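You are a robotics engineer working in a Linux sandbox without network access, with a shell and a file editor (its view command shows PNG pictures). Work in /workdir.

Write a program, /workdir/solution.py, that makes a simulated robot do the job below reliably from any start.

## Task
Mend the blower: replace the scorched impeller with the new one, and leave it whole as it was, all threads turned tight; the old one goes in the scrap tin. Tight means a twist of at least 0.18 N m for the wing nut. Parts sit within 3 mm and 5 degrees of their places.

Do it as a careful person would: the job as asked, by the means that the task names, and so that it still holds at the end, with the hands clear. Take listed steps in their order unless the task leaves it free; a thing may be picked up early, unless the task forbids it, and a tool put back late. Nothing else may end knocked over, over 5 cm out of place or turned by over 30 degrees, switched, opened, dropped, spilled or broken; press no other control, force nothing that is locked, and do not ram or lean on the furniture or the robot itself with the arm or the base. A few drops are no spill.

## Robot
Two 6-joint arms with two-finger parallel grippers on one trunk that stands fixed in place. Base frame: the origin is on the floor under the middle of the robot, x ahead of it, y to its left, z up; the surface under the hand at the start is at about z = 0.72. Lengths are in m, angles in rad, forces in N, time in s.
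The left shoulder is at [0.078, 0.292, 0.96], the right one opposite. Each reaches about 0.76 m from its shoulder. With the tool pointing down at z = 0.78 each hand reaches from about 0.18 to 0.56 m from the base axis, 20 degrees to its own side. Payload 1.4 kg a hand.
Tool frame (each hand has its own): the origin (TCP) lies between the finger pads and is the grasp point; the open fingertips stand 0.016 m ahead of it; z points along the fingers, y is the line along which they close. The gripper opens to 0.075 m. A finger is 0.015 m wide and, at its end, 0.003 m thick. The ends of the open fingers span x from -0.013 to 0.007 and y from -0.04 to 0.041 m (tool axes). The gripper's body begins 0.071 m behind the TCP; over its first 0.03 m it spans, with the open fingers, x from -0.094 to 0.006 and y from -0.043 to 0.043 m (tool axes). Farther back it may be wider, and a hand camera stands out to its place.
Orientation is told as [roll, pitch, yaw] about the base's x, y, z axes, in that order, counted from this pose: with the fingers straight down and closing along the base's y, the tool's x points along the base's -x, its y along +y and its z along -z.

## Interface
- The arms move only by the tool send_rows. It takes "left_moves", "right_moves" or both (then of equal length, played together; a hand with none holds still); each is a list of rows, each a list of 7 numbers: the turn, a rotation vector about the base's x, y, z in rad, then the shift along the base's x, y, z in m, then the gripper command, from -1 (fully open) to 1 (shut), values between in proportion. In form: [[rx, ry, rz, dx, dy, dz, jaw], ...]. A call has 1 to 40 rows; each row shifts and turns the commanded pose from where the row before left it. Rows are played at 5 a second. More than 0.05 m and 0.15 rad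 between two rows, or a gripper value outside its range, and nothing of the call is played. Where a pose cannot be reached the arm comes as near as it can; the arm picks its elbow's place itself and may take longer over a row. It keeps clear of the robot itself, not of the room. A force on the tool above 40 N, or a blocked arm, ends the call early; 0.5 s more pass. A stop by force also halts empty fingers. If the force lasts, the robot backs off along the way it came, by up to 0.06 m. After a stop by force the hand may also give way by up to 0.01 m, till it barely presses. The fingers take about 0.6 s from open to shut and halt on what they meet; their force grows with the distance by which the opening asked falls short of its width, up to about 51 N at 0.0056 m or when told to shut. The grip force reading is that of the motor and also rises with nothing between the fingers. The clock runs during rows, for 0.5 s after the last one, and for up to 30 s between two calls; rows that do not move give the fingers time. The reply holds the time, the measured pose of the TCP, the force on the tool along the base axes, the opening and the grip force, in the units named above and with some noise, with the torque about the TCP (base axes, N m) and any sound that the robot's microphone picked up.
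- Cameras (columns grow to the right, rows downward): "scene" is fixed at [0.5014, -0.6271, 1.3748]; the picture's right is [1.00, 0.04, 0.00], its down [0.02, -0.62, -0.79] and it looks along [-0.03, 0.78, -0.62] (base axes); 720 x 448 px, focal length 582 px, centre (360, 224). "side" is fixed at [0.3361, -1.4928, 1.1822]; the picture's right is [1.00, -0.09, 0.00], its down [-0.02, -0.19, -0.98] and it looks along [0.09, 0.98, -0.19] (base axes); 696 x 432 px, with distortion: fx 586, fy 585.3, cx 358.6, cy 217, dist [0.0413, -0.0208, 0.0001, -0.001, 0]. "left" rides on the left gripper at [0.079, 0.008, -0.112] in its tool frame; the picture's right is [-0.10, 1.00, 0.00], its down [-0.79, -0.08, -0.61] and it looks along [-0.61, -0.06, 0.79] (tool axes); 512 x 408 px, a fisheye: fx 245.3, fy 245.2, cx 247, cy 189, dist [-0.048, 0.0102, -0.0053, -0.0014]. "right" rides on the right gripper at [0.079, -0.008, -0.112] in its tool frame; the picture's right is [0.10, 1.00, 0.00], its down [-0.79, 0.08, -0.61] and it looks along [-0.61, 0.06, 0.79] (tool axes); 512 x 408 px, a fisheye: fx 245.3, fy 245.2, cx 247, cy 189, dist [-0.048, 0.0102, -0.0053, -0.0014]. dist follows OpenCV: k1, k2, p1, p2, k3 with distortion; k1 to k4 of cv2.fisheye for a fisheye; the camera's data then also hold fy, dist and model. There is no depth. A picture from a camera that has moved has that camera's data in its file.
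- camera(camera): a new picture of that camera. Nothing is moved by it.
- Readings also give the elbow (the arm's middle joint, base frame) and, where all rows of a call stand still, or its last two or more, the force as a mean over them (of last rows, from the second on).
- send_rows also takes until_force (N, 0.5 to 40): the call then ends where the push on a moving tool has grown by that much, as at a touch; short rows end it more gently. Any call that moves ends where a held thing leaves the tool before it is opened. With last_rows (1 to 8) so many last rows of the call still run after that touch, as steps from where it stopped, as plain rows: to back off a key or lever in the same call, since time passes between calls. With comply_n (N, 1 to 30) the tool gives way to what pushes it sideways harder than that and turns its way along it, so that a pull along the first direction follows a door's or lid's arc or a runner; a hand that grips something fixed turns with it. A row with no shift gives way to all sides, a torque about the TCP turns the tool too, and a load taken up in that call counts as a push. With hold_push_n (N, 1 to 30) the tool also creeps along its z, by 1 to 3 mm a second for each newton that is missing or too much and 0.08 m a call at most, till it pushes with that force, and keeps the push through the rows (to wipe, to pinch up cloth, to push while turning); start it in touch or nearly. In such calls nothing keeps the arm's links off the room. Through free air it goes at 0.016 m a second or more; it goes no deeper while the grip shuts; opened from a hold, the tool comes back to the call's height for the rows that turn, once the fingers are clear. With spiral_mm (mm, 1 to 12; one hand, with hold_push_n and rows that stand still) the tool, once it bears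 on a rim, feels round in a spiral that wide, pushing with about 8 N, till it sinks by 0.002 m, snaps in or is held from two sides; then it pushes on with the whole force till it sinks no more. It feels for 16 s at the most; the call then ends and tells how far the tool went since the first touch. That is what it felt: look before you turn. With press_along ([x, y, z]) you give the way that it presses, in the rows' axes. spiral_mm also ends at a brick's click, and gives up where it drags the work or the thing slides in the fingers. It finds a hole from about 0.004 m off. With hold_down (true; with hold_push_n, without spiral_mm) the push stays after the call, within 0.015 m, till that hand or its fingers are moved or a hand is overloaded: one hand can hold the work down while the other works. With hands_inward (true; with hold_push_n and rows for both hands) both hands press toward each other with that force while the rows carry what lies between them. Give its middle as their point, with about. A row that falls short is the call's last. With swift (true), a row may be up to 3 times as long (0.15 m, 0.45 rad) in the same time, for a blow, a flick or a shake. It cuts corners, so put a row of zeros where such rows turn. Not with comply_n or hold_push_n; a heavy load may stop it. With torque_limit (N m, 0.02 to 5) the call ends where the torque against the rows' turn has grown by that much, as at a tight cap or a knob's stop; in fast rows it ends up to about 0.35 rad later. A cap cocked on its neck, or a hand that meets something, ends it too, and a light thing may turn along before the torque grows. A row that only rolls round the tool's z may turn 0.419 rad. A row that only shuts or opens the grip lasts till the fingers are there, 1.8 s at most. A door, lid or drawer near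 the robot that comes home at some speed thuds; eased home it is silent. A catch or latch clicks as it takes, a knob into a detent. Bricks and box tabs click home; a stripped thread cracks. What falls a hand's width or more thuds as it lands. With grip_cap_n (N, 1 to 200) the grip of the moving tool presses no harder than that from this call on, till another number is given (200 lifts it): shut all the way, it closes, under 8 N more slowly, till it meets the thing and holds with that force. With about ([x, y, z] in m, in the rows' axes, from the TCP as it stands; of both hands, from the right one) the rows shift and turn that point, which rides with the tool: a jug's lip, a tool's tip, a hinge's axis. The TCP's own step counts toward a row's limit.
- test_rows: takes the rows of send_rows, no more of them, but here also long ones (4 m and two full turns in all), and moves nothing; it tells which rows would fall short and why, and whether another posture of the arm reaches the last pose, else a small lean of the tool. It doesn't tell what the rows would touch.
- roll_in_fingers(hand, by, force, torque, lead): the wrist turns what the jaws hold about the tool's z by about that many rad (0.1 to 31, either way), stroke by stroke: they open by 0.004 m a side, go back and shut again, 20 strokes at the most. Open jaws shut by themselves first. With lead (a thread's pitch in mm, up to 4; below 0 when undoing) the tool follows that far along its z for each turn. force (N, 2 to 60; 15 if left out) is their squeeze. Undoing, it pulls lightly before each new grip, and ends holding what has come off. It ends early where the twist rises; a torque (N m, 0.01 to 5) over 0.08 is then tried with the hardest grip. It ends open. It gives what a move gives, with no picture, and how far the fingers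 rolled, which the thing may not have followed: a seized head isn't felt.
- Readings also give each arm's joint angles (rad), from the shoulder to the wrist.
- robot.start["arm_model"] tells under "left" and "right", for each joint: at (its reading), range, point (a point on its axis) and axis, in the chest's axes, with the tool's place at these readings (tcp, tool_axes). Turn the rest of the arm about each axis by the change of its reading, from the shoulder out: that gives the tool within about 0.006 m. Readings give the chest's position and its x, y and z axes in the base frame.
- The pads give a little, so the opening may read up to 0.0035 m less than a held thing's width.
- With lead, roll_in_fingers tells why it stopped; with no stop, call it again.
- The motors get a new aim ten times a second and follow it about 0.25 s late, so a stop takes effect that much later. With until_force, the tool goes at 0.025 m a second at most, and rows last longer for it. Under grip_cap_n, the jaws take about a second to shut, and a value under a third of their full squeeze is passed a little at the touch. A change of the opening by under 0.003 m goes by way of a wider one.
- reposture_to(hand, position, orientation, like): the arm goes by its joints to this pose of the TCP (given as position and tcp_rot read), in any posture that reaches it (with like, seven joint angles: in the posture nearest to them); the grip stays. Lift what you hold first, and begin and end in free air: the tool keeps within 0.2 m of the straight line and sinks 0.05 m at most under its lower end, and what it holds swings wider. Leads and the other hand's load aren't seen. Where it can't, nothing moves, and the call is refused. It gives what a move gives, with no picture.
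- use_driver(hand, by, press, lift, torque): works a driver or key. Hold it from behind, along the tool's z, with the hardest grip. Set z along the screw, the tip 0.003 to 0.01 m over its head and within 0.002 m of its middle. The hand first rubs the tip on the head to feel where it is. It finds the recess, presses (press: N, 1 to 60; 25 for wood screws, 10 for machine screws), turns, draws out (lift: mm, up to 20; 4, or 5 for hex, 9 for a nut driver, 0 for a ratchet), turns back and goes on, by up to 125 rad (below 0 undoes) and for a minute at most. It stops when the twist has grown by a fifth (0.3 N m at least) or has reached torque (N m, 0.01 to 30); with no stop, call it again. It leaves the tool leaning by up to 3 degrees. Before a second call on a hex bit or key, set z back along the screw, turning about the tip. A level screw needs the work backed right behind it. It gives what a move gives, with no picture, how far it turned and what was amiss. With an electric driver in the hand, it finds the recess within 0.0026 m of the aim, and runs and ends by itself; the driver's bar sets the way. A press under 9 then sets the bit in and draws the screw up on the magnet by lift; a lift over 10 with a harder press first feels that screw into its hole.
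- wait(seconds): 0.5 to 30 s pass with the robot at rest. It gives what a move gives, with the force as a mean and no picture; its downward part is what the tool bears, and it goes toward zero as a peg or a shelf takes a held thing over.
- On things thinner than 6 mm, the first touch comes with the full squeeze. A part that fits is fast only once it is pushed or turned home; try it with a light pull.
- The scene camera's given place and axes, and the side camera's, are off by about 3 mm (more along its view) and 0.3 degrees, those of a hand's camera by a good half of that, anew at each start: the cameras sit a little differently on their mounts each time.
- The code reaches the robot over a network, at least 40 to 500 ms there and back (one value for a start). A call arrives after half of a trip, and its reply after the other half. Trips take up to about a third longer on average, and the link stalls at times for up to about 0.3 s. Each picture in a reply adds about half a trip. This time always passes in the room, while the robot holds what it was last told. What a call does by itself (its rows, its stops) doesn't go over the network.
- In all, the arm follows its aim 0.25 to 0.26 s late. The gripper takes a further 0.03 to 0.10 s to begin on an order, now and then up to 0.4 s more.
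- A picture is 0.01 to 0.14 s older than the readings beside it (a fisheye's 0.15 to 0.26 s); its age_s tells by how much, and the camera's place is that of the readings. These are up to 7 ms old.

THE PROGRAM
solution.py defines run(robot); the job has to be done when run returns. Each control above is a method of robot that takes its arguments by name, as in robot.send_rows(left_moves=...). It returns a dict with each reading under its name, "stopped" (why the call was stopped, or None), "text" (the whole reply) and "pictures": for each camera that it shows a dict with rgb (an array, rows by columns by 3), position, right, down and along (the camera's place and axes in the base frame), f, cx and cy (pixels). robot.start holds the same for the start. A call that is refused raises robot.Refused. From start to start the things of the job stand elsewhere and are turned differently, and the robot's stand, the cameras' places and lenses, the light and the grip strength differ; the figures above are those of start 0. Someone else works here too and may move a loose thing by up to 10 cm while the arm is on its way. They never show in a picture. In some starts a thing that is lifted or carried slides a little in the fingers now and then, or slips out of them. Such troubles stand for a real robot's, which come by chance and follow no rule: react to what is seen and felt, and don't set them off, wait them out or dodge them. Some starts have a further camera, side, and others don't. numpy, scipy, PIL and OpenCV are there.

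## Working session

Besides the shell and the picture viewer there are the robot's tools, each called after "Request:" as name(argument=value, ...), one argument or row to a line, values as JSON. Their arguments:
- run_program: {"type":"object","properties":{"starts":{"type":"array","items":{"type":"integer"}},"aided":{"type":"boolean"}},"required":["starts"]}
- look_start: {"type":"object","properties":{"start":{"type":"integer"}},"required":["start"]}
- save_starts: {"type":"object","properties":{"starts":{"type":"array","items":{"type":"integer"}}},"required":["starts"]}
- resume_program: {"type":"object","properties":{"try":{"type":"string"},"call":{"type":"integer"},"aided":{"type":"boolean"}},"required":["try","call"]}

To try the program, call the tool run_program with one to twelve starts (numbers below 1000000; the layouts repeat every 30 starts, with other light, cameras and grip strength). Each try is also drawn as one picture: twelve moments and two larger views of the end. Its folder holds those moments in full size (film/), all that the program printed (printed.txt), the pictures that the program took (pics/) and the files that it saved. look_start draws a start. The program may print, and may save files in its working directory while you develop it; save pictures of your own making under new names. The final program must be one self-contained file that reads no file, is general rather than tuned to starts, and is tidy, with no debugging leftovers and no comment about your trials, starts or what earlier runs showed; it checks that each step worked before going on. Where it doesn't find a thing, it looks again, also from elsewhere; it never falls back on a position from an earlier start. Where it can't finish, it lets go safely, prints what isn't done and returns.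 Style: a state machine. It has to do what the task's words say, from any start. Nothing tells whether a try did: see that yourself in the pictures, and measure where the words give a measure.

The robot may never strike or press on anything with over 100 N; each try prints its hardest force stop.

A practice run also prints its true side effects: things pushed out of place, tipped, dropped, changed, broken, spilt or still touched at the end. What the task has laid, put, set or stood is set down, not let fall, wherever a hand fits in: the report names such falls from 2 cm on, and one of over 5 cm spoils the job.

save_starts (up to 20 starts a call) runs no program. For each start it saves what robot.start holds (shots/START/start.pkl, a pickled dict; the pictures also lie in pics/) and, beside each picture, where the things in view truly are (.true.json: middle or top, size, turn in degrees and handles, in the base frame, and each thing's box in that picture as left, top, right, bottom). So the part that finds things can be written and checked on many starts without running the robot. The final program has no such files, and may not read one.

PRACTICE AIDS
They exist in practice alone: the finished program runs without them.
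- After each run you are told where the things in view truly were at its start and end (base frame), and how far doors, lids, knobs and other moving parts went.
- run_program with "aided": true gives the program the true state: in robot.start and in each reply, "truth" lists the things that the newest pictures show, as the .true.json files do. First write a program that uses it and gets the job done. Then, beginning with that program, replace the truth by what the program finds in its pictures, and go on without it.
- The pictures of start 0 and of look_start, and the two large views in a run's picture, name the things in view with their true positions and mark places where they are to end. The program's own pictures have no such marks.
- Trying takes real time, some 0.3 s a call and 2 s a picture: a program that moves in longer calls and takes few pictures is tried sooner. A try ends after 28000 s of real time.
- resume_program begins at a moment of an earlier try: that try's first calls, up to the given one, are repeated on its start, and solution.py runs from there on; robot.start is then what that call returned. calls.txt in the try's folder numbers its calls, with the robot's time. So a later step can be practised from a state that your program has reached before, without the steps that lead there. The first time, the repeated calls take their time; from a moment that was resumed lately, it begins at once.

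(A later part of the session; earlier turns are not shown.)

```bash
cd /workdir; cat src/b_vision.py
```

```text
# ---------------------------------------------------------------- pictures

WOOD = np.array([190, 152, 105], np.float32)
FINGER = np.array([[6, 0, 17], [6, 3, 17], [-3, 0, 17], [-14, 0, 2], [6, 7, -8],
                   [6, 27, -55], [6, 28, -72], [-53, 0, -50], [6, 0, -72]]) / 1000


def disc(radius):
    return cv2.getStructuringElement(cv2.MORPH_ELLIPSE, (2 * radius + 1,) * 2)


def sample(image, pixels):
    """Image values at pixels (any shape, last axis column and row); zero outside."""
    at = np.asarray(pixels, np.float32)
    grid = at.reshape(len(at), -1, 2)
    values = cv2.remap(image, grid[..., 0], grid[..., 1], cv2.INTER_LINEAR)
    return values.reshape(at.shape[:-1] + image.shape[2:])


def ramp(values, low, high):
    return np.clip((values - low) / (high - low), 0, 1)


def hues(rgb):
    """Red over green and green over blue, as logarithms; shade leaves them much the same."""
    logs = np.log(rgb + 2)
    return logs[..., 0] - logs[..., 1], logs[..., 1] - logs[..., 2]


def colour_gains(rgb):
    """Gains that give the table top, the commonest warm colour, its usual look."""
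    red, yellow = hues(cv2.blur(rgb, (5, 5)))
    lit = rgb[..., 0] > 60
    wood = lit & (red + yellow > 0.35) & (red + yellow < 1.1) & (yellow > 0.22) & (red < 0.55)
    if wood.mean() < 0.03:
        return np.ones(3, np.float32)
    for _ in range(4):
        wood = lit & (np.hypot(red - np.median(red[wood]), yellow - np.median(yellow[wood])) < 0.09)
    return WOOD / np.median(rgb[wood], 0)


def share(rgb, colour):
    """How much each pixel has of a named colour, from 0 to 1."""
    (red, yellow), light = hues(rgb), rgb.mean(-1)
    warmth = red + yellow
    return {
        'wood': lambda: ramp(warmth, 0.36, 0.46) * ramp(red, 0.42, 0.34) * ramp(light, 40, 60),
        'grey': lambda: ramp(warmth, 0.54, 0.26) * ramp(warmth, -0.15, 0),
        'blue': lambda: ramp(warmth, -0.02, -0.2),
        'blue or black': lambda: ramp(warmth, 0.4, 0.25) * np.maximum(ramp(warmth, 0, -0.15), ramp(light, 100, 75)),
        'orange': lambda: ramp(red, 0.35, 0.5) * ramp(yellow - 0.6 * red, 0, 0.1) * ramp(rgb[..., 0], 55, 80),
        'red': lambda: ramp(red, 0.6, 0.8) * ramp(yellow - 0.6 * red, 0, -0.1),
        'brown': lambda: ramp(warmth, 0.2, 0.35) * ramp(red, 0.85, 0.7) * ramp(rgb[..., 0], 115, 85),
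    }[colour]()


def contrast(rgb, colour):
    """An image that rises outward across the outline of a thing of that colour."""
    red, green, blue, light = rgb[..., 0], rgb[..., 1], rgb[..., 2], rgb.mean(2)
    return {
        'dark': lambda: light,
        'light': lambda: -light,
        'blue': lambda: red - blue,
        'grey': lambda: abs(red - blue - 0.12 * light),
        'orange': lambda: 1.5 * green - red,
        'any': lambda: rgb,
    }[colour]()


class Picture:
    """A picture of a hand's fisheye camera; `mask` marks the pixels that show the room."""

    def __init__(self, data, gains=1):
        axes = np.array([data['right'], data['down'], data['along']], float).T
        self.pose = frame(orthonormal(axes), data['position'])
        self.focal = np.array([data['f'], data.get('fy', data['f'])])
        self.centre = np.array([data['cx'], data['cy']]) - 0.5
        self.k = np.array(data['dist'], float)
        self.rgb = np.asarray(data['rgb'], np.float32)[..., :3] * gains
        v, u = np.indices(self.rgb.shape[:2])
        self.mask = np.float32(np.hypot(u - self.centre[0], v - self.centre[1]) < 245)
        self.mask[:3] = self.mask[-3:] = self.mask[:, :3] = self.mask[:, -3:] = 0

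    def pixels(self, points):
        """Where points, given in the camera's axes, show."""
        r = np.hypot(points[..., 0], points[..., 1]) + 1e-12
        t = np.minimum(np.arctan2(r, points[..., 2]), 1.4)
        k, s = self.k, t * t
        scale = t * (1 + s * (k[0] + s * (k[1] + s * (k[2] + s * k[3])))) / r
        return points[..., :2] * scale[..., None] * self.focal + self.centre

    def from_above(self, grid):
        """The colours at a grid of points in the base frame, and which of them are in view."""
        at = self.pixels(carry(inv(self.pose), grid))
        return sample(self.rgb, at), sample(self.mask, at) > 0.99

    def hide(self, corners):
        """Masks a convex body, given by points in the camera's axes."""
        corners = corners[::max(1, len(corners) // 16)]
        between = np.vstack([(s * corners[:, None] + (1 - s) * corners).reshape(-1, 3) for s in (0.25, 0.5)])
        outline = cv2.convexHull(np.round(self.pixels(between)).astype(np.int32))
        cv2.fillConvexPoly(self.mask, outline, 0)
        cv2.polylines(self.mask, [outline], True, 0, 5)

    def hide_gripper(self, mount, width):
        for side in (-1, 1):
            finger = carry(inv(mount), FINGER * [1, side, 1] + [0, side * width / 2, 0])
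            self.hide(finger[:5])
            self.hide(finger[3:])
        rail = self.pixels(carry(inv(mount), [[0.006, y, -0.061] for y in np.linspace(-0.08, 0.08, 17)]))
        body = np.vstack([rail, [[rail[-1, 0], 999], [rail[0, 0], 999]]])
        cv2.fillPoly(self.mask, [np.round(body).astype(np.int32)], 0)


# ---------------------------------------------------------------- shapes

class Box:
    """An upright box about the z axis; a shape without a colour only hides others."""

    solid = True

    def __init__(self, low, high, half_x, half_y, colour=None):
        self.middle, self.half = UP * (low + high) / 2, np.array([half_x, half_y, (high - low) / 2])
        self.colour = colour
        self.corners = self.middle + np.array(list(product((-1, 1), repeat=3))) * self.half

    def outline(self, eye):
        """Points on the silhouette, with its direction there and the way out of the shape."""
        eye, axes, pieces = eye - self.middle, np.eye(3), [np.zeros((3, 0, 3))]
        for a, b, c in ((0, 1, 2), (1, 2, 0), (2, 0, 1)):
            count = int(round(self.half[a] / 0.0015))
            along = ((np.arange(count) + 0.5) / max(count, 1) * 2 - 1)[:, None] * self.half[a] * axes[a]
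            for sb, sc in product((-1, 1), repeat=2):
                if count > 2 and (sb * eye[b] > self.half[b]) != (sc * eye[c] > self.half[c]):
                    out = sb * axes[b] + sc * axes[c]
                    pieces.append(np.broadcast_arrays(self.middle + out * self.half + along, axes[a], out))
        return [np.vstack(part) for part in zip(*pieces)]

    def hides(self, eye, points, grow):
        ray, eye = np.where(abs(points - eye) < 1e-9, 1e-9, points - eye), eye - self.middle
        a, b = (-self.half - grow - eye) / ray, (self.half + grow - eye) / ray
        enter, leave = np.minimum(a, b).max(1), np.maximum(a, b).min(1)
        return (enter < leave) & (enter < 1) & (leave > 0)


def circle(radius, spacing=0.003):
    angles = np.linspace(0, 2 * np.pi, max(16, int(2 * np.pi * radius / spacing)), endpoint=False)
    return np.c_[np.cos(angles), np.sin(angles), 0 * angles]


class Drum:
    """An upright cylinder, used like Box."""

    solid = True

    def __init__(self, low, high, radius, colour=None):
        self.low, self.high, self.radius, self.colour = low, high, radius, colour
        self.corners = np.vstack([circle(0) * radius + z * UP for z in (low, high)])

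    def outline(self, eye):
        out = circle(self.radius)
        near = (out @ eye > self.radius)[:, None]
        pieces = [[out * self.radius + np.where(near, self.low, self.high) * UP,
                   cross(UP, out), out + np.where(near, -1, 1) * UP]]
        distance = norm(eye[:2])
        heights = np.arange(self.low + 0.0015, self.high, 0.003)[:, None]
        for side in (-1, 1) if distance > self.radius else ():
            out = towards(np.arctan2(eye[1], eye[0]) + side * np.arccos(self.radius / distance))
            pieces.append(np.broadcast_arrays(out * self.radius + heights * UP, UP, out))
        return [np.vstack(part) for part in zip(*pieces)]

    def hides(self, eye, points, grow):
        ray = points - eye
        a = (ray[:, :2] ** 2).sum(1) + 1e-12
        b = ray[:, :2] @ eye[:2]
        square = b * b - a * (eye[:2] @ eye[:2] - (self.radius + grow) ** 2)
        root = np.sqrt(np.maximum(square, 0))
        rise = np.where(abs(ray[:, 2]) < 1e-9, 1e-9, ray[:, 2])
        low, high = (self.low - eye[2]) / rise, (self.high + grow - eye[2]) / rise
        enter = np.maximum((-b - root) / a, np.minimum(low, high))
        leave = np.minimum((-b + root) / a, np.maximum(low, high))
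        return (square > 0) & (enter < leave) & (enter < 1) & (leave > 0)


class Rim:
    """A level circle that bounds a top face; a negative radius makes it the edge of a hole."""

    solid = False

    def __init__(self, z, radius, colour):
        self.z, self.radius, self.colour = z, radius, colour
        self.corners = circle(0) * radius + z * UP

    def outline(self, eye):
        out = circle(abs(self.radius))
        return out * self.radius + self.z * UP, cross(UP, out), out

    def hides(self, eye, points, grow):
        return np.zeros(len(points), bool)


class Placed:
    """A shape moved to a pose; a mute one only hides others."""

    def __init__(self, pose, shape, mute=False):
        self.pose, self.back, self.shape, self.solid = pose, inv(pose), shape, shape.solid
        self.colour, self.corners = None if mute else shape.colour, carry(pose, shape.corners)

    def outline(self, eye):
        points, along, out = self.shape.outline(carry(self.back, eye))
        return carry(self.pose, points), along @ self.back[:3, :3], out @ self.back[:3, :3]

    def hides(self, eye, points, grow):
        return self.shape.hides(carry(self.back, eye), carry(self.back, points), grow)


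def around(count, radius, *shapes):
    """Copies of the shapes at even angles about the z axis, the first on the x axis."""
    return [Placed(flat(0, 0, 0, 2 * np.pi * k / count) @ shift(radius, 0, 0), shape)
            for k in range(count) for shape in shapes]


# ---------------------------------------------------------------- finding shapes in pictures

def level_grid(middle, reach, cell):
    """A square of points about a middle; rows run along x and columns along y."""
    steps = np.arange(-round(reach / cell), round(reach / cell) + 1) * cell
    return np.asarray(middle) + np.stack(np.broadcast_arrays(steps[:, None], steps, 0.0), -1)


def shadow(bodies, ray, cell, size):
    """The bodies' shadow, cast along a ray on the plane z = 0, in a square of cells about the origin."""
    image = np.zeros((4 * size, 4 * size), np.uint8)
    for corners in bodies:
        cast = (corners - corners[:, 2:] * ray / ray[2])[:, 1::-1]
        cv2.fillConvexPoly(image, cv2.convexHull(np.round(4 * cast / cell + 2 * size - 0.5).astype(np.int32)), 255)
    return cv2.resize(image, (size, size), interpolation=cv2.INTER_AREA).astype(np.float32) / 255


def matches(picture, bodies, colour, middle, reach, cell, poses, alone=False):
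    """Places within reach of a middle where the bodies' outline holds the colour and its border does not.

    The bodies are tried in each of the poses, which count from the middle; `alone` asks for bare table all round.
    Returns (score, pose) pairs, the best first; a perfect match scores 1.
    """
    ray = middle - picture.pose[:3, 3]
    posed = [[carry(pose, corners) for corners in bodies] for pose in poses]
    every = np.vstack(posed[0])
    extent = (np.linalg.norm(every[:, :2], axis=1) + abs(every[:, 2] * norm(ray[:2]) / ray[2])).max()
    border = max(2, int(0.2 * extent / cell))
    half = int(extent / cell) + border + 2
    grid = level_grid(middle, reach + half * cell, cell)
    rgb, seen = picture.from_above(grid)
    shares, seen = np.float32(share(rgb, colour) * seen), np.float32(seen)
    scores = []
    for shapes in posed:
        inside = shadow(shapes, ray, cell, 2 * half + 1)
        outside = cv2.dilate(inside, disc(border + 1)) - cv2.dilate(inside, disc(1))
        means = [cv2.matchTemplate(shares, kernel, cv2.TM_CCORR)
                 / np.maximum(cv2.matchTemplate(seen, kernel, cv2.TM_CCORR), least * kernel.sum())
                 for kernel, least in ((inside, 0.75), (outside, 0.3))]
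        scores.append(means[0] - means[1])
    best, which, found = np.max(scores, 0), np.argmax(scores, 0), []
    if alone:
        ring = np.float32(disc(half) - np.pad(disc(half - border), border))
        wood = cv2.matchTemplate(np.float32(share(rgb, 'wood') * seen), ring / ring.sum(), cv2.TM_CCORR)
        best *= ramp(wood, 0.5, 0.9)
    for _ in range(3):
        row, column = np.unravel_index(best.argmax(), best.shape)
        found.append((float(best[row, column]), shift(*grid[row + half, column + half]) @ poses[which[row, column]]))
        cv2.circle(best, (int(column), int(row)), max(3, half // 2), -1, -1)
    return found


Fit = namedtuple('Fit', 'pose information good seen')


class EdgeFit:
    """Fits the pose of a set of shapes, in the camera's axes, to their outlines in a picture."""

    def __init__(self, picture, shapes):
        self.picture, self.shapes = picture, shapes
        self.images = {colour: contrast(picture.rgb, colour) for colour in {s.colour for s in shapes} if colour}

    def edges(self, T):
        """Points on the outlines, with their pixels, outward normals and colours."""
        eye = inv(T)[:3, 3]
        pieces = [(*s.outline(eye), s) for s in self.shapes if s.colour]
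        owners = np.array([p[3] for p in pieces for _ in p[0]])
        colours, solid = np.array([s.colour for s in owners]), np.array([s.solid for s in owners])
        points, along, out = (np.vstack([p[i] for p in pieces]) for i in range(3))
        free = np.ones(len(points), bool)
        for shape in self.shapes:
            alike = solid & (colours == shape.colour)
            ends = points + (points - eye) * np.where(alike, 2, -0.02)[:, None]
            free &= (owners == shape) | ~shape.hides(eye, ends, 0.0015)
        at, ahead, beside = [self.picture.pixels(carry(T, points + d * 1e-4)) for d in (0, along, out)]
        normal = (ahead - at)[:, ::-1] * [1, -1]
        normal /= np.linalg.norm(normal, axis=1, keepdims=True) + 1e-12
        normal *= np.sign((normal * (beside - at)).sum(1, keepdims=True))
        return points[free], at[free], normal[free], colours[free]

    def slopes(self, T, points):
        at = self.picture.pixels(carry(T, points))
        moved = [self.picture.pixels(carry(T @ exp6(d), points)) for d in np.eye(6) * 1e-5]
        return at, (np.stack(moved, -1) - at[..., None]) / 1e-5

    def search(self, image, at, normal, reach):
        """Offset and strength of the steepest rise along each normal."""
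        steps = np.arange(-reach - 1.5, reach + 1.51, 0.5)
        line = at[:, None] + steps[None, :, None] * normal[:, None]
        side = (normal[:, ::-1] * [-1, 1])[:, None]
        values = sum(sample(image, line + k * side) for k in (-1, 0, 1)) / 3
        rise = values[:, 4:] - values[:, :-4]
        if rise.ndim == 3:
            rise = np.linalg.norm(rise, axis=2)
        best, rows = np.clip(rise.argmax(1), 1, rise.shape[1] - 2), np.arange(len(at))
        a, b, c = rise[rows, best - 1], rise[rows, best], rise[rows, best + 1]
        offset = steps[best + 2] + 0.25 * np.clip((a - c) / np.minimum(a - 2 * b + c, -1e-6), -2, 2)
        free = sample(self.picture.mask, at + offset[:, None] * normal) > 0.99
        return offset, b * (free & (b >= a) & (b >= c))

    def refine(self, T, expected, weight, reaches=(5, 3, 2, 2)):
        """Returns the pose, its information matrix, and how many edge points fit of those in view."""
        for reach in reaches:
            points, at, normal, colours = self.edges(T)
            seen = sample(self.picture.mask, at) > 0.99 if len(at) else np.zeros(0, bool)
            if seen.sum() < 5:
                return Fit(T, np.zeros((6, 6)), 0, 1)
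            points, at, normal, colours = points[seen], at[seen], normal[seen], colours[seen]
            offset, strength = np.zeros((2, len(at)))
            for colour in set(colours):
                own = colours == colour
                offset[own], strength[own] = self.search(self.images[colour], at[own], normal[own], reach)
            found, trust = at + offset[:, None] * normal, ramp(strength, 6, 26)
            for cut in (1.5 * reach, reach, 0.6 * reach):
                at, slope = self.slopes(T, points)
                miss, A = ((found - at) * normal).sum(1), np.einsum('ni,nij->nj', normal, slope)
                w = trust * np.clip(1 - (miss / cut) ** 2, 0, 1) ** 2
                information = A.T @ (A * w[:, None])
                pull = A.T @ (w * miss) - weight @ log6(inv(expected) @ T)
                T = T @ exp6(np.linalg.solve(information + weight, pull))
        return Fit(T, information, (trust * (abs(miss) < 0.8)).sum(), len(at))

    def guesses(self, T, weight, reach, turn):
        """Rough poses, from sliding, turning and zooming the outline over the picture."""
        points, at, normal, colours = self.edges(T)
        rows, columns = self.picture.mask.shape
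        inside = np.flatnonzero((abs(at - [columns / 2, rows / 2]) < [columns / 2, rows / 2]).all(1))
        if len(inside) < 6:
            return []
        some = inside[::max(1, len(inside) // 100)]
        points, at, normal, colours = points[some], at[some], normal[some].astype(np.float32), colours[some]
        fields, pad = {}, reach + 100
        for colour in set(colours):
            image = cv2.GaussianBlur(np.atleast_3d(self.images[colour]).mean(2), (0, 0), 1.5)
            slope = np.dstack([cv2.Sobel(image, -1, 1, 0), cv2.Sobel(image, -1, 0, 1)]) / 8
            slope *= self.picture.mask[..., None] / (np.linalg.norm(slope, axis=2, keepdims=True) + 4)
            fields[colour] = np.pad(slope, ((pad, pad), (pad, pad), (0, 0)))
        middle, found, zooms = at.mean(0), [], max(2, reach // 15)
        for angle, zoom in product(np.arange(-turn, turn + 0.01, 0.025), 1 + 0.03 * np.arange(-zooms, zooms + 1)):
            moved = (at - middle) @ (zoom * rot(UP * angle)[:2, :2]).T + middle
            votes = 0
            for (u, v), n, colour in zip(np.round(moved).astype(int) + pad, normal, colours):
                rise = fields[colour][v - reach:v + reach + 1:2, u - reach:u + reach + 1:2] @ n
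                votes = votes + (abs(rise) if colour == 'any' else np.maximum(rise, 0)) ** 3
            row, column = np.unravel_index(votes.argmax(), votes.shape)
            found.append((votes.max(), moved + [2 * column - reach, 2 * row - reach]))
        poses, outlines = [], []
        for _, moved in sorted(found, key=first, reverse=True):
            if len(outlines) <= zooms and all(abs(moved - other).max() > 4 for other in outlines):
                outlines.append(moved)
        for moved in outlines:
            X = T
            for _ in range(4):
                at, slope = self.slopes(X, points)
                A = slope.reshape(-1, 6)
                pull = A.T @ (moved - at).ravel() / len(at) - weight @ log6(inv(T) @ X)
                X = X @ exp6(np.linalg.solve(A.T @ A / len(at) + weight, pull))
            poses.append(X)
        return poses

    def fit(self, expected, spread, reach=30, turn=0.075):
        """The best fit about an expected pose whose covariance is `spread`."""
        weight = np.linalg.inv(spread)
        best = self.refine(expected, expected, weight)
        if reach and best.good < 0.75 * best.seen:
            tries = [self.refine(T, expected, weight) for T in self.guesses(expected, weight, reach, turn)]
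            best = max([best] + tries, key=lambda fit: fit.good)
        return best
```

```bash
cd /workdir; cat src/0_head.txt src/a_geom.py src/d_things.py src/e_table.py; cat dev/res.py dev/w.py
```

```text
"""Mends the blower: the scorched impeller goes into the scrap tin and the new one takes its place.

The left arm does the work, guided by its own camera. The blower is also its yardstick: every view
of it corrects what is known of the arm's errors. Heights are felt, and each step is checked.
"""

from collections import namedtuple
from contextlib import suppress
from itertools import product

import cv2
import numpy as np

cv2.setNumThreads(1)
UP = np.array([0.0, 0.0, 1.0])
TOOL_DOWN = np.diag([-1.0, 1.0, -1.0])
TIP = np.array([0.0015, 0, 0.016])


# ---------------------------------------------------------------- rigid motions

def rot(vector):
    return cv2.Rodrigues(np.array(vector, float))[0]


def rotvec(R):
    sine = np.array([R[2, 1] - R[1, 2], R[0, 2] - R[2, 0], R[1, 0] - R[0, 1]]) / 2
    if np.trace(R) > 2.9999:
        return sine
    return cv2.Rodrigues(np.ascontiguousarray(R))[0].ravel()


def orthonormal(R):
    u, _, vt = np.linalg.svd(R)
    return u @ vt


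def frame(R, position):
    T = np.eye(4)
    T[:3, :3], T[:3, 3] = R, position
    return T


def shift(x, y, z):
    return frame(np.eye(3), [x, y, z])


def flat(x, y, z, yaw):
    return frame(rot(UP * yaw), [x, y, z])


def inv(T):
    return frame(T[:3, :3].T, -T[:3, :3].T @ T[:3, 3])


def carry(T, points):
    return np.asarray(points, float) @ T[:3, :3].T + T[:3, 3]


def exp6(x):
    return frame(rot(x[:3]), x[3:])


def log6(T):
    return np.r_[rotvec(T[:3, :3]), T[:3, 3]]


def heading(T):
    return np.arctan2(T[1, 0], T[0, 0])


def towards(angle):
    return np.array([np.cos(angle), np.sin(angle), 0.0])


def slant(T):
    return np.arccos(np.clip(T[2, 2], -1, 1))


def wrap(angle, period=2 * np.pi):
    return (angle + period / 2) % period - period / 2


def first(pair):
    return pair[0]


def norm(v):
    return float(np.linalg.norm(v))


def cross(a, b):
    return a[..., [1, 2, 0]] * b[..., [2, 0, 1]] - a[..., [2, 0, 1]] * b[..., [1, 2, 0]]


def above(T, height):
    return shift(0, 0, height) @ T


def levelled(T):
    return flat(*T[:3, 3], heading(T))


def turned(T, point, angle):
    """A pose turned about the upright line through a point."""
    return flat(*point, angle) @ shift(*-point) @ T


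def apart(A, B):
    return norm((A - B)[:2, 3])


def hand_at(point, yaw, lean):
    """The tool's pose with its fingertips at a point; a positive lean lowers the camera's side."""
    R = rot(UP * yaw) @ rot([0, -lean, 0]) @ TOOL_DOWN
    return frame(R, point - R @ TIP)


def tool_yaw(T):
    return np.arctan2(-T[0, 1], T[1, 1])


# ---------------------------------------------------------------- the things of the job

TABLE = 0.72
STUD, STUD_TOP, SHAFT_TOP, FREE_NUT, PITCH = 0.072, 0.084, 0.062, 0.082, 0.001

Grip = namedtuple('Grip', 'turn height ledge width opening')
Grip.__doc__ = """The hand's yaw and the fingertips' height on a part, the height of a face that they can feel
for (or None), the part's width there and the opening to come with."""


class Thing:
    """What a thing looks like: shapes to fit, and bodies that show in its colour from afar."""

    def __init__(self, name, shapes, colour, period, bodies=None):
        self.name, self.shapes, self.colour, self.period = name, shapes, colour, period
        self.bodies = bodies or [shape.corners for shape in shapes if shape.colour]
        self.corners = np.vstack([shape.corners for shape in shapes])
        self.half = abs(self.corners).max(0)
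        self.state, self.pose, self.may_tilt = 'loose', None, False

    def alike(self, pose):
        """The poses that look the same as this one, which is the first."""
        return [pose @ flat(0, 0, 0, turn) for turn in np.arange(0, 6.28, self.period)]

    def distance(self, pose, points):
        """How far points are from the box that holds the thing in this pose."""
        return np.linalg.norm(np.maximum(abs(carry(inv(pose), points)) - self.half, 0), axis=-1)

    def same_way(self, pose, other):
        """The pose that looks like the one, and is turned most like the other."""
        return max(self.alike(pose), key=lambda pose: np.cos(heading(pose) - heading(other)))


class Part(Thing):
    """A thing that is handled.

    Its pose counts from the blower while it is 'fitted', from the camera while it is 'held',
    and from the base while it is 'loose'.
    """

    def __init__(self, name, shapes, colour, period, home, grip, bodies=None):
        super().__init__(name, shapes, colour, period, bodies)
        self.home, self.grip, self.may_tilt = home, grip, colour != 'grey'
        self.state, self.pose, self.spot = 'fitted', home, None


def make_blower():
    base, block = Box(0, 0.008, 0.105, 0.062, 'dark'), Box(0.007, 0.0435, 0.0852, 0.0453, 'blue')
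    outlet = Placed(shift(0, -0.017, 0), Box(0.04, 0.068, 0.03, 0.013))
    shapes = [base, block, Drum(0.04, 0.069, 0.041), Rim(0.07, 0.0422, 'light'), Rim(0.07, -0.036, 'light'),
              *around(2, 0, Placed(flat(0, 0.07, 0, np.pi / 2), outlet)),
              *around(2, STUD, Drum(0.04, 0.069, 0.007), Rim(0.07, 0.0078, 'light'), Drum(0.07, STUD_TOP, 0.002))]
    return Thing('blower', shapes, 'blue or black', np.pi, [base.corners, Box(0, 0.074, 0.085, 0.044).corners])


def make_tin():
    rim, bowl = Box(0.031, 0.034, 0.075, 0.06, 'orange'), Box(0, 0.031, 0.069, 0.054, 'orange')
    return Thing('scrap tin', [rim, bowl], 'red', np.pi, [np.vstack([rim.corners, bowl.corners])])


def make_nut(side):
    shapes = [Drum(0, 0.009, 0.007), Box(0.004, 0.018, 0.017, 0.002)]
    tops = [Rim(0.009, 0.007, None).corners]
    for x, edge in product((-1, 1), ([(0.006, 0.009), (0.012, 0.018)], [(0.012, 0.018), (0.016, 0.018)])):
        tops.append(np.array([[x * r, y, z] for r, z in edge for y in (-0.0015, 0.0015)]))
    return Part('wing nut', shapes, 'grey', np.pi, shift(side * STUD, 0, 0.076),
                Grip(0, 0.0022, 0, 0.013, 0.034), tops)


def make_guard():
    strap, top = Box(0, 0.002, 0.084, 0.011, 'any'), Rim(0.021, 0.029, 'grey')
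    shapes = [strap, Drum(0, 0.021, 0.029, 'any'), top, *around(2, STUD, Rim(0.002, -0.003, 'any'))]
    bodies = [top.corners] + [end.corners for end in around(2, 0.057, Box(0, 0.002, 0.027, 0.011))]
    return Part('finger guard', shapes, 'grey', np.pi, shift(0, 0, 0.074),
                Grip(np.pi / 2, 0.0045, 0.002, 0.0577, 0.075), bodies)


def make_cover():
    shapes = [Box(0.0005, 0.0035, 0.0855, 0.0442, 'blue'), Drum(0.004, 0.018, 0.026),
              *around(2, STUD, Rim(0.004, -0.003, 'any'))]
    return Part('fan cover', shapes, 'blue', np.pi, shift(0, 0, 0.07),
                Grip(np.pi / 2, 0.006, 0.004, 0.0514, 0.072))


def make_impeller(name, colour, edge, ledge):
    shapes = [Drum(0, 0.003, 0.032, edge), Drum(0.003, 0.039, 0.0075, edge), Rim(0.039, 0.0075, 'light'),
              *around(8, 0.0195, Box(0.003, 0.018, 0.012, 0.0012, edge), Box(0.0175, 0.0185, 0.01, 0.001, 'light'))]
    return Part(name, shapes, colour, np.pi / 4, shift(0, 0, 0.047), Grip(0, 0.027, ledge, 0.0142, 0.04))


def search(picture, thing, middle, reach, alone=False):
    """Where the thing may stand within reach of a middle, level with it: (score, pose), the best first."""
    size, found = max(thing.half[:2]), []
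    turns = [flat(0, 0, 0, yaw) for yaw in np.arange(0, thing.period - 0.01, np.pi / 12)]
    for score, rough in matches(picture, thing.bodies, thing.colour, middle, reach, size / 16, turns, alone):
        if score < 0.3:
            break
        turns = [flat(0, 0, 0, heading(rough) + yaw) for yaw in np.linspace(-0.24, 0.24, 9)]
        found.append(matches(picture, thing.bodies, thing.colour, rough[:3, 3], size / 2, size / 36, turns)[0])
    return sorted(found, key=first, reverse=True)


def doubt(tilt, yaw, place, height):
    return np.diag(np.array([tilt, tilt, yaw, place, place, height]) ** 2)


# ---------------------------------------------------------------- room on the table

TRAVEL = TABLE + 0.112
HAND = 0.001 * np.array([[x, side * y, z] for side in (-1, 1) for x, y, z in (
    (0, 30, 16), (-53, 40, -50), (-94, 0, -71), (-94, 43, -71), (-94, 43, -110), (-45, 43, -90), (100, 25, -100))])


def copies(points, places, yaws):
    """Points turned by each of the yaws and moved to each of the places."""
    (x, y, z), cos, sin = points.T, np.cos(yaws)[:, None], np.sin(yaws)[:, None]
    return np.stack([cos * x - sin * y, sin * x + cos * y, z + 0 * cos], -1) + places[:, None]


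class Table:
    """A map of the bare table top, with the leaflet that stands on it."""

    CELL = 0.005

    def __init__(self, pictures, blower):
        self.places, self.blower = level_grid([0.42, 0.25, TABLE], 0.6, self.CELL), blower
        bare = np.zeros(self.places.shape[:2], np.uint8)
        for picture in pictures:
            rgb, seen = picture.from_above(self.places)
            bare |= seen & (share(rgb, 'wood') > 0.5)
        bare = cv2.morphologyEx(bare, cv2.MORPH_OPEN, disc(1))
        _, patches, sizes, _ = cv2.connectedComponentsWithStats(bare)
        if len(sizes) < 2:
            raise Trouble('there is no bare table in sight')
        bare = np.uint8(patches == 1 + sizes[1:, cv2.CC_STAT_AREA].argmax())
        top = cv2.fillConvexPoly(0 * bare, cv2.convexHull(cv2.findNonZero(bare)), 1)
        self.room, self.inland = (cv2.distanceTransform(free, cv2.DIST_L2, 5) * self.CELL for free in (bare, top))
        self.beam = Thing('robot\'s cross-beam', [Box(-0.12, 0.12, 0.12, 0.43, 'dark')], 'grey', np.pi)
        self.beam.pose = shift(0.04, 0, TABLE + 0.11)
        self.leaflet = Thing('leaflet', [Box(-0.15, 0.15, 0.21, 0.04, 'light')], 'grey', 2 * np.pi)
        self.leaflet.pose = self.leaflet_foot(np.float32(bare)) @ frame(rot([-0.47, 0, 0]), [0, 0.007, 0.113])

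    def leaflet_foot(self, bare):
        """The pose of the leaflet's foot: a covered oblong with bare table before it and at its ends."""
        found = []
        for yaw in np.radians(np.arange(0, 360, 3)):
            x, y, _ = (level_grid([0, 0, 0], 0.27, self.CELL) @ rot(UP * yaw)).transpose(2, 0, 1)
            inside = (abs(x) < 0.205) & (abs(y) < 0.092)
            front, ends = (abs(x) < 0.205) & (abs(y + 0.11) < 0.01), (abs(abs(x) - 0.225) < 0.01) & (abs(y) < 0.092)
            kernel = np.float32(front / front.sum() + ends / ends.sum() - 4 * inside / inside.sum())
            scores = cv2.filter2D(bare, -1, kernel, borderType=cv2.BORDER_CONSTANT)
            scores *= (self.places - self.blower.pose[:3, 3]) @ towards(yaw + np.pi / 2) > 0.15
            found.append((scores.max(), flat(*self.places.reshape(-1, 3)[scores.argmax()], yaw)))
        return max(found, key=first)[1]

    def least(self, distances, places):
        """The least of a map's values over each row of places."""
        return sample(distances, (places - self.places[0, 0])[..., 1::-1] / self.CELL).min(-1)

    def hand_room(self, hands):
        """How well each row of points on a hand keeps clear of the leaflet, the blower and the robot."""
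        leaflet, blower, beam = (thing.distance(thing.pose, hands).min(-1)
                                 for thing in (self.leaflet, self.blower, self.beam))
        room = np.minimum(leaflet, 0.06) + 2 * np.minimum(leaflet - 0.025, 0) + np.minimum(blower, 0.03)
        return np.where((beam < 0.03) | (leaflet <= 0), -1, room)

    def headroom(self, places):
        """How far a hand that travels over these places stays from the leaflet, measured from its axis."""
        return self.leaflet.distance(self.leaflet.pose, places * [1, 1, 0] + TRAVEL * UP)

    def spot_for(self, part, base, taken):
        """The best pose to set a part down in, clear of the (thing, pose) pairs that are taken."""
        places = self.places[::2, ::2][self.room[::2, ::2] > 0.01]
        places = places[(abs(np.linalg.norm((places - base)[:, :2], axis=1) - 0.36) < 0.13) & (places[:, 0] > 0.22)]
        if not len(places):
            raise Trouble('there is no bare table in reach')
        rolls = np.tile([0, -0.4, 0.4, -0.8, 0.8, -1.2, 1.2], len(places))
        places = np.repeat(places, 7, 0)
        yaws = np.arctan2(places[:, 1] - base[1], places[:, 0] - base[0]) + rolls
        outline = np.array(list(product(np.linspace(-1, 1, 9), np.linspace(-1, 1, 5), [0])))
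        covered = copies(outline * np.maximum(part.half, 0.02), places, yaws - part.grip.turn)
        room = np.min([self.least(self.room, covered)]
                      + [thing.distance(pose, covered).min(1) for thing, pose in taken], 0)
        hands = copies(carry(hand_at(part.grip.height * UP, 0, 0.3), HAND), places, yaws)
        offsets = places - self.blower.pose[:3, 3]
        way = places[:, None] - np.linspace(0, 0.7, 6)[:, None] * offsets[:, None]
        score = (3 * np.minimum(room, 0.03) + 2 * self.hand_room(hands) + np.minimum(self.headroom(way).min(1), 0.14)
                 + 0.3 * np.minimum(self.least(self.inland, covered), 0.08)
                 + 1.5 * np.minimum(self.beam.distance(self.beam.pose, way).min(1), 0.17)
                 - 0.04 * np.linalg.norm(offsets, axis=1) - 0.006 * abs(rolls))
        best = np.argmax(score - (room < 0.006))
        if room[best] < 0.006:
            raise Trouble(f'there is no room for the {part.name}')
        return flat(*places[best], yaws[best] - part.grip.turn)
# res.py run ck 'until expr' ['prepare code']: writes a dev stub that resumes from a checkpoint
import sys
run,ck,until=sys.argv[1:4];prep=sys.argv[4] if len(sys.argv)>4 else 'pass'
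open('/workdir/solution.py','w').write(f"""import sys
sys.path.insert(0,'/workdir/dev')
import w
from w import *
def prepare(job):
    {prep}
def run(robot): w.play(robot,'/workdir/runs/{run}/ck/{ck}.pkl',lambda job:{until},prepare)
""")
# dev wrapper: logging, checkpoints, resume
from h import *
import h,traceback,functools
G={'n':0,'truth':[],'job':None}
def out(*a): print(f"[{G['n']} {G['job'].link.readings['time_s']:.0f}]",*a)
def tr(name): return [t for t in G['truth'] if t['name']==name]
NAMES={'fan cover':'blue fan cover','new impeller':'impeller'}
def wrapm(cls,name,after):
    f=getattr(cls,name)
    @functools.wraps(f)
    def g(self,*a,**k):
        r=f(self,*a,**k)
        try: after(self,r,*a,**k)
        except Exception: traceback.print_exc(file=sys.stdout)
        return r
    setattr(cls,name,g)
def called(link,r,name,**k):
    G['n']+=1
    if 'truth' in r and name=='camera': G['truth']=r['truth']
    x=[l for l in r['text'].split('\n') if l.strip() and not l.startswith(('left_','right_','chest','time','left joints','right joints'))]
    if name!='camera' and (x or r['stopped']): out('   >',[y[:110] for y in x] or r['stopped'],'M',r['left_moment'],'w',r['left_width'])
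    if 'grip_cap_n' in k: out('   grip',r['left_width'],r['left_grip_force'],'miss',mm(G['job'].arm.miss()),'tipB',tipB())
    if name=='camera':
        p=r['pictures']['left'];G['last']=({a:b for a,b in p.items() if a!='rgb'},np.asarray(p['rgb']))
def tipB():
    j=G['job']
    return mm(carry(inv(j.arm.calibration.blower)@j.arm.pose(),TIP))
def trueB():
    if 'B' not in G:
        t=tr('blue fan cover')
        if not t: return None
        G['B']=flat(*t[0]['centre'][:2],.72,rad(t[0]['yaw']))
    j=G['job'];B=G['B']
    return B if np.cos(heading(B)-heading(j.arm.calibration.blower))>0 else B@flat(0,0,0,np.pi)
def versus(part):
    j=G['job'];B=trueB();ts=tr(NAMES.get(part.name,part.name))
    if B is None or not ts or part.pose is None: return ''
    E=inv(j.arm.calibration.blower)@j.eyes.where(part);Ts=[(inv(B)@tpose(t),t) for t in ts];T,t=min(Ts,key=lambda x:apart(x[0],E))
    return f"true {mm(T[:3,3])} yaw {np.degrees(heading(T)):.0f} tilt {t.get('tilt')} err {mm((E-T)[:3,3])} {np.degrees(wrap(heading(E)-heading(T),part.period)):.0f}deg slant {np.degrees(slant(E)):.1f}"
def looked(e,p):
    part=e.held();meta,rgb=G['last'];d=os.path.join('looks');os.makedirs(d,exist_ok=True)
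    pickle.dump(dict(meta=meta,png=cv2.imencode('.png',rgb)[1],gains=e.arm.link.gains,pose=p.pose,tool=e.arm.pose(),seat=e.calibration.seat,width=e.arm.read('width'),B=e.calibration.blower,truth=G['truth'],parts=[(x.name,x.state,x.pose) for x in e.parts+[e.tin]]),open(f"{d}/{G['n']}.pkl",'wb'))
    if part: L=e.calibration.seat@part.pose;out('   held',part.name,'grip pt',mm(carry(L,part.grip.height*UP)),'ytilt',np.degrees(L[1,2]).round(1),versus(part))
wrapm(Link,'call',called);wrapm(Eyes,'look',looked)
wrapm(Eyes,'find',lambda e,r,t:out('   find',t.name,t.state,mm(r),versus(t)))
wrapm(Arm,'descend',lambda a,r,*x:out('   met',None if r is None else mm(r),'miss',mm(a.miss()),'F',a.read('contact_force')))
wrapm(Spanner,'comes_free',lambda s,r:out('   free',r))
wrapm(Spanner,'turn',lambda s,r,nut,angle,*a,**k:out('   turn',round(np.degrees(angle)),r,'z',mm(nut.pose[2,3]) if nut.state=='fitted' else '','Mz',s.arm.read('moment')[2],'miss',mm(s.arm.miss()),'w',s.arm.read('width'),'trim',mm(s.trim)))
wrapm(Eyes,'survey',lambda e,r:[out('   spot',p.name,mm(p.spot[:2,3]),round(np.degrees(heading(p.spot)))) for p in e.parts if p.spot is not None])
_obs=Calibration.observe
def observe(c,fitter,reach):
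    j=G['job'];t0=tipB();f=fitter.fit
    def spy(e,sp,*a,**k):
        fitter.res=f(e,sp,*a,**k);r=log6(inv(e)@fitter.res.pose);fitter.chi=r@np.linalg.solve(sp,r);return fitter.res
    fitter.fit=spy;ok=_obs(c,fitter,reach);d=tipB()-t0
    if not ok or abs(d).max()>2 or fitter.chi>25: out('   see',ok,int(fitter.res.good),fitter.res.seen,'chi',round(fitter.chi),'tip',tipB(),'corr',d.round(1))
    return ok
Calibration.observe=observe
_feel=Calibration.feel
def feel(c,*a): t0=tipB();_feel(c,*a);out('   feel corr',(tipB()-t0).round(1),'seat',mm(c.state[c.SEAT]))
Calibration.feel=feel
Link.__getstate__=lambda s:{k:v for k,v in s.__dict__.items() if k!='robot'}
def play(robot,resume=None,until=None,prepare=None):
    sys.stdout=open('out.txt','w',1)
    if resume:
        job,g=pickle.load(open(resume,'rb'));G.update(g);job.link.robot=robot
        if 'left_position' in robot.start: job.link.readings=robot.start
    else: job=Job(robot)
    G['job']=job
    if prepare: prepare(job)
    try:
        while job.state:
            s=job.state.__name__;out(s.upper(),*((job.steps[0][0].name,job.steps[0][1]) if job.steps else ()),len(job.steps))
            os.makedirs('ck',exist_ok=True);pickle.dump((job,{k:v for k,v in G.items() if k in('n','B','truth')}),open(f"ck/{G['n']}.pkl",'wb'))
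            if until and until(job): break
            job.advance()
    except Exception: traceback.print_exc(file=sys.stdout)
    out('END cpu',round(time.process_time()))
_send=Arm.send
def send(a,rows,**o):
    q0=a.joints();c=a.commanded.copy();goal=a.goal.copy();way=a.way.copy();tr_=a.friction.state[6:].reshape(2,6).T.copy()
    try: return _send(a,rows,**o)
    finally:
        if a.hand=='left':
            with open('sends.pkl','ab') as f: pickle.dump(dict(n=G['n'],who=[x.name for x in traceback.extract_stack()[-5:-1]],rows=len(rows),q0=q0,c=c,q=a.joints(),goal=goal,pose=a.pose(),way=way,trail=tr_,F=a.read('contact_force'),M=a.read('moment'),w=a.read('width'),g=a.read('grip_force')),f)
Arm.send=send
```

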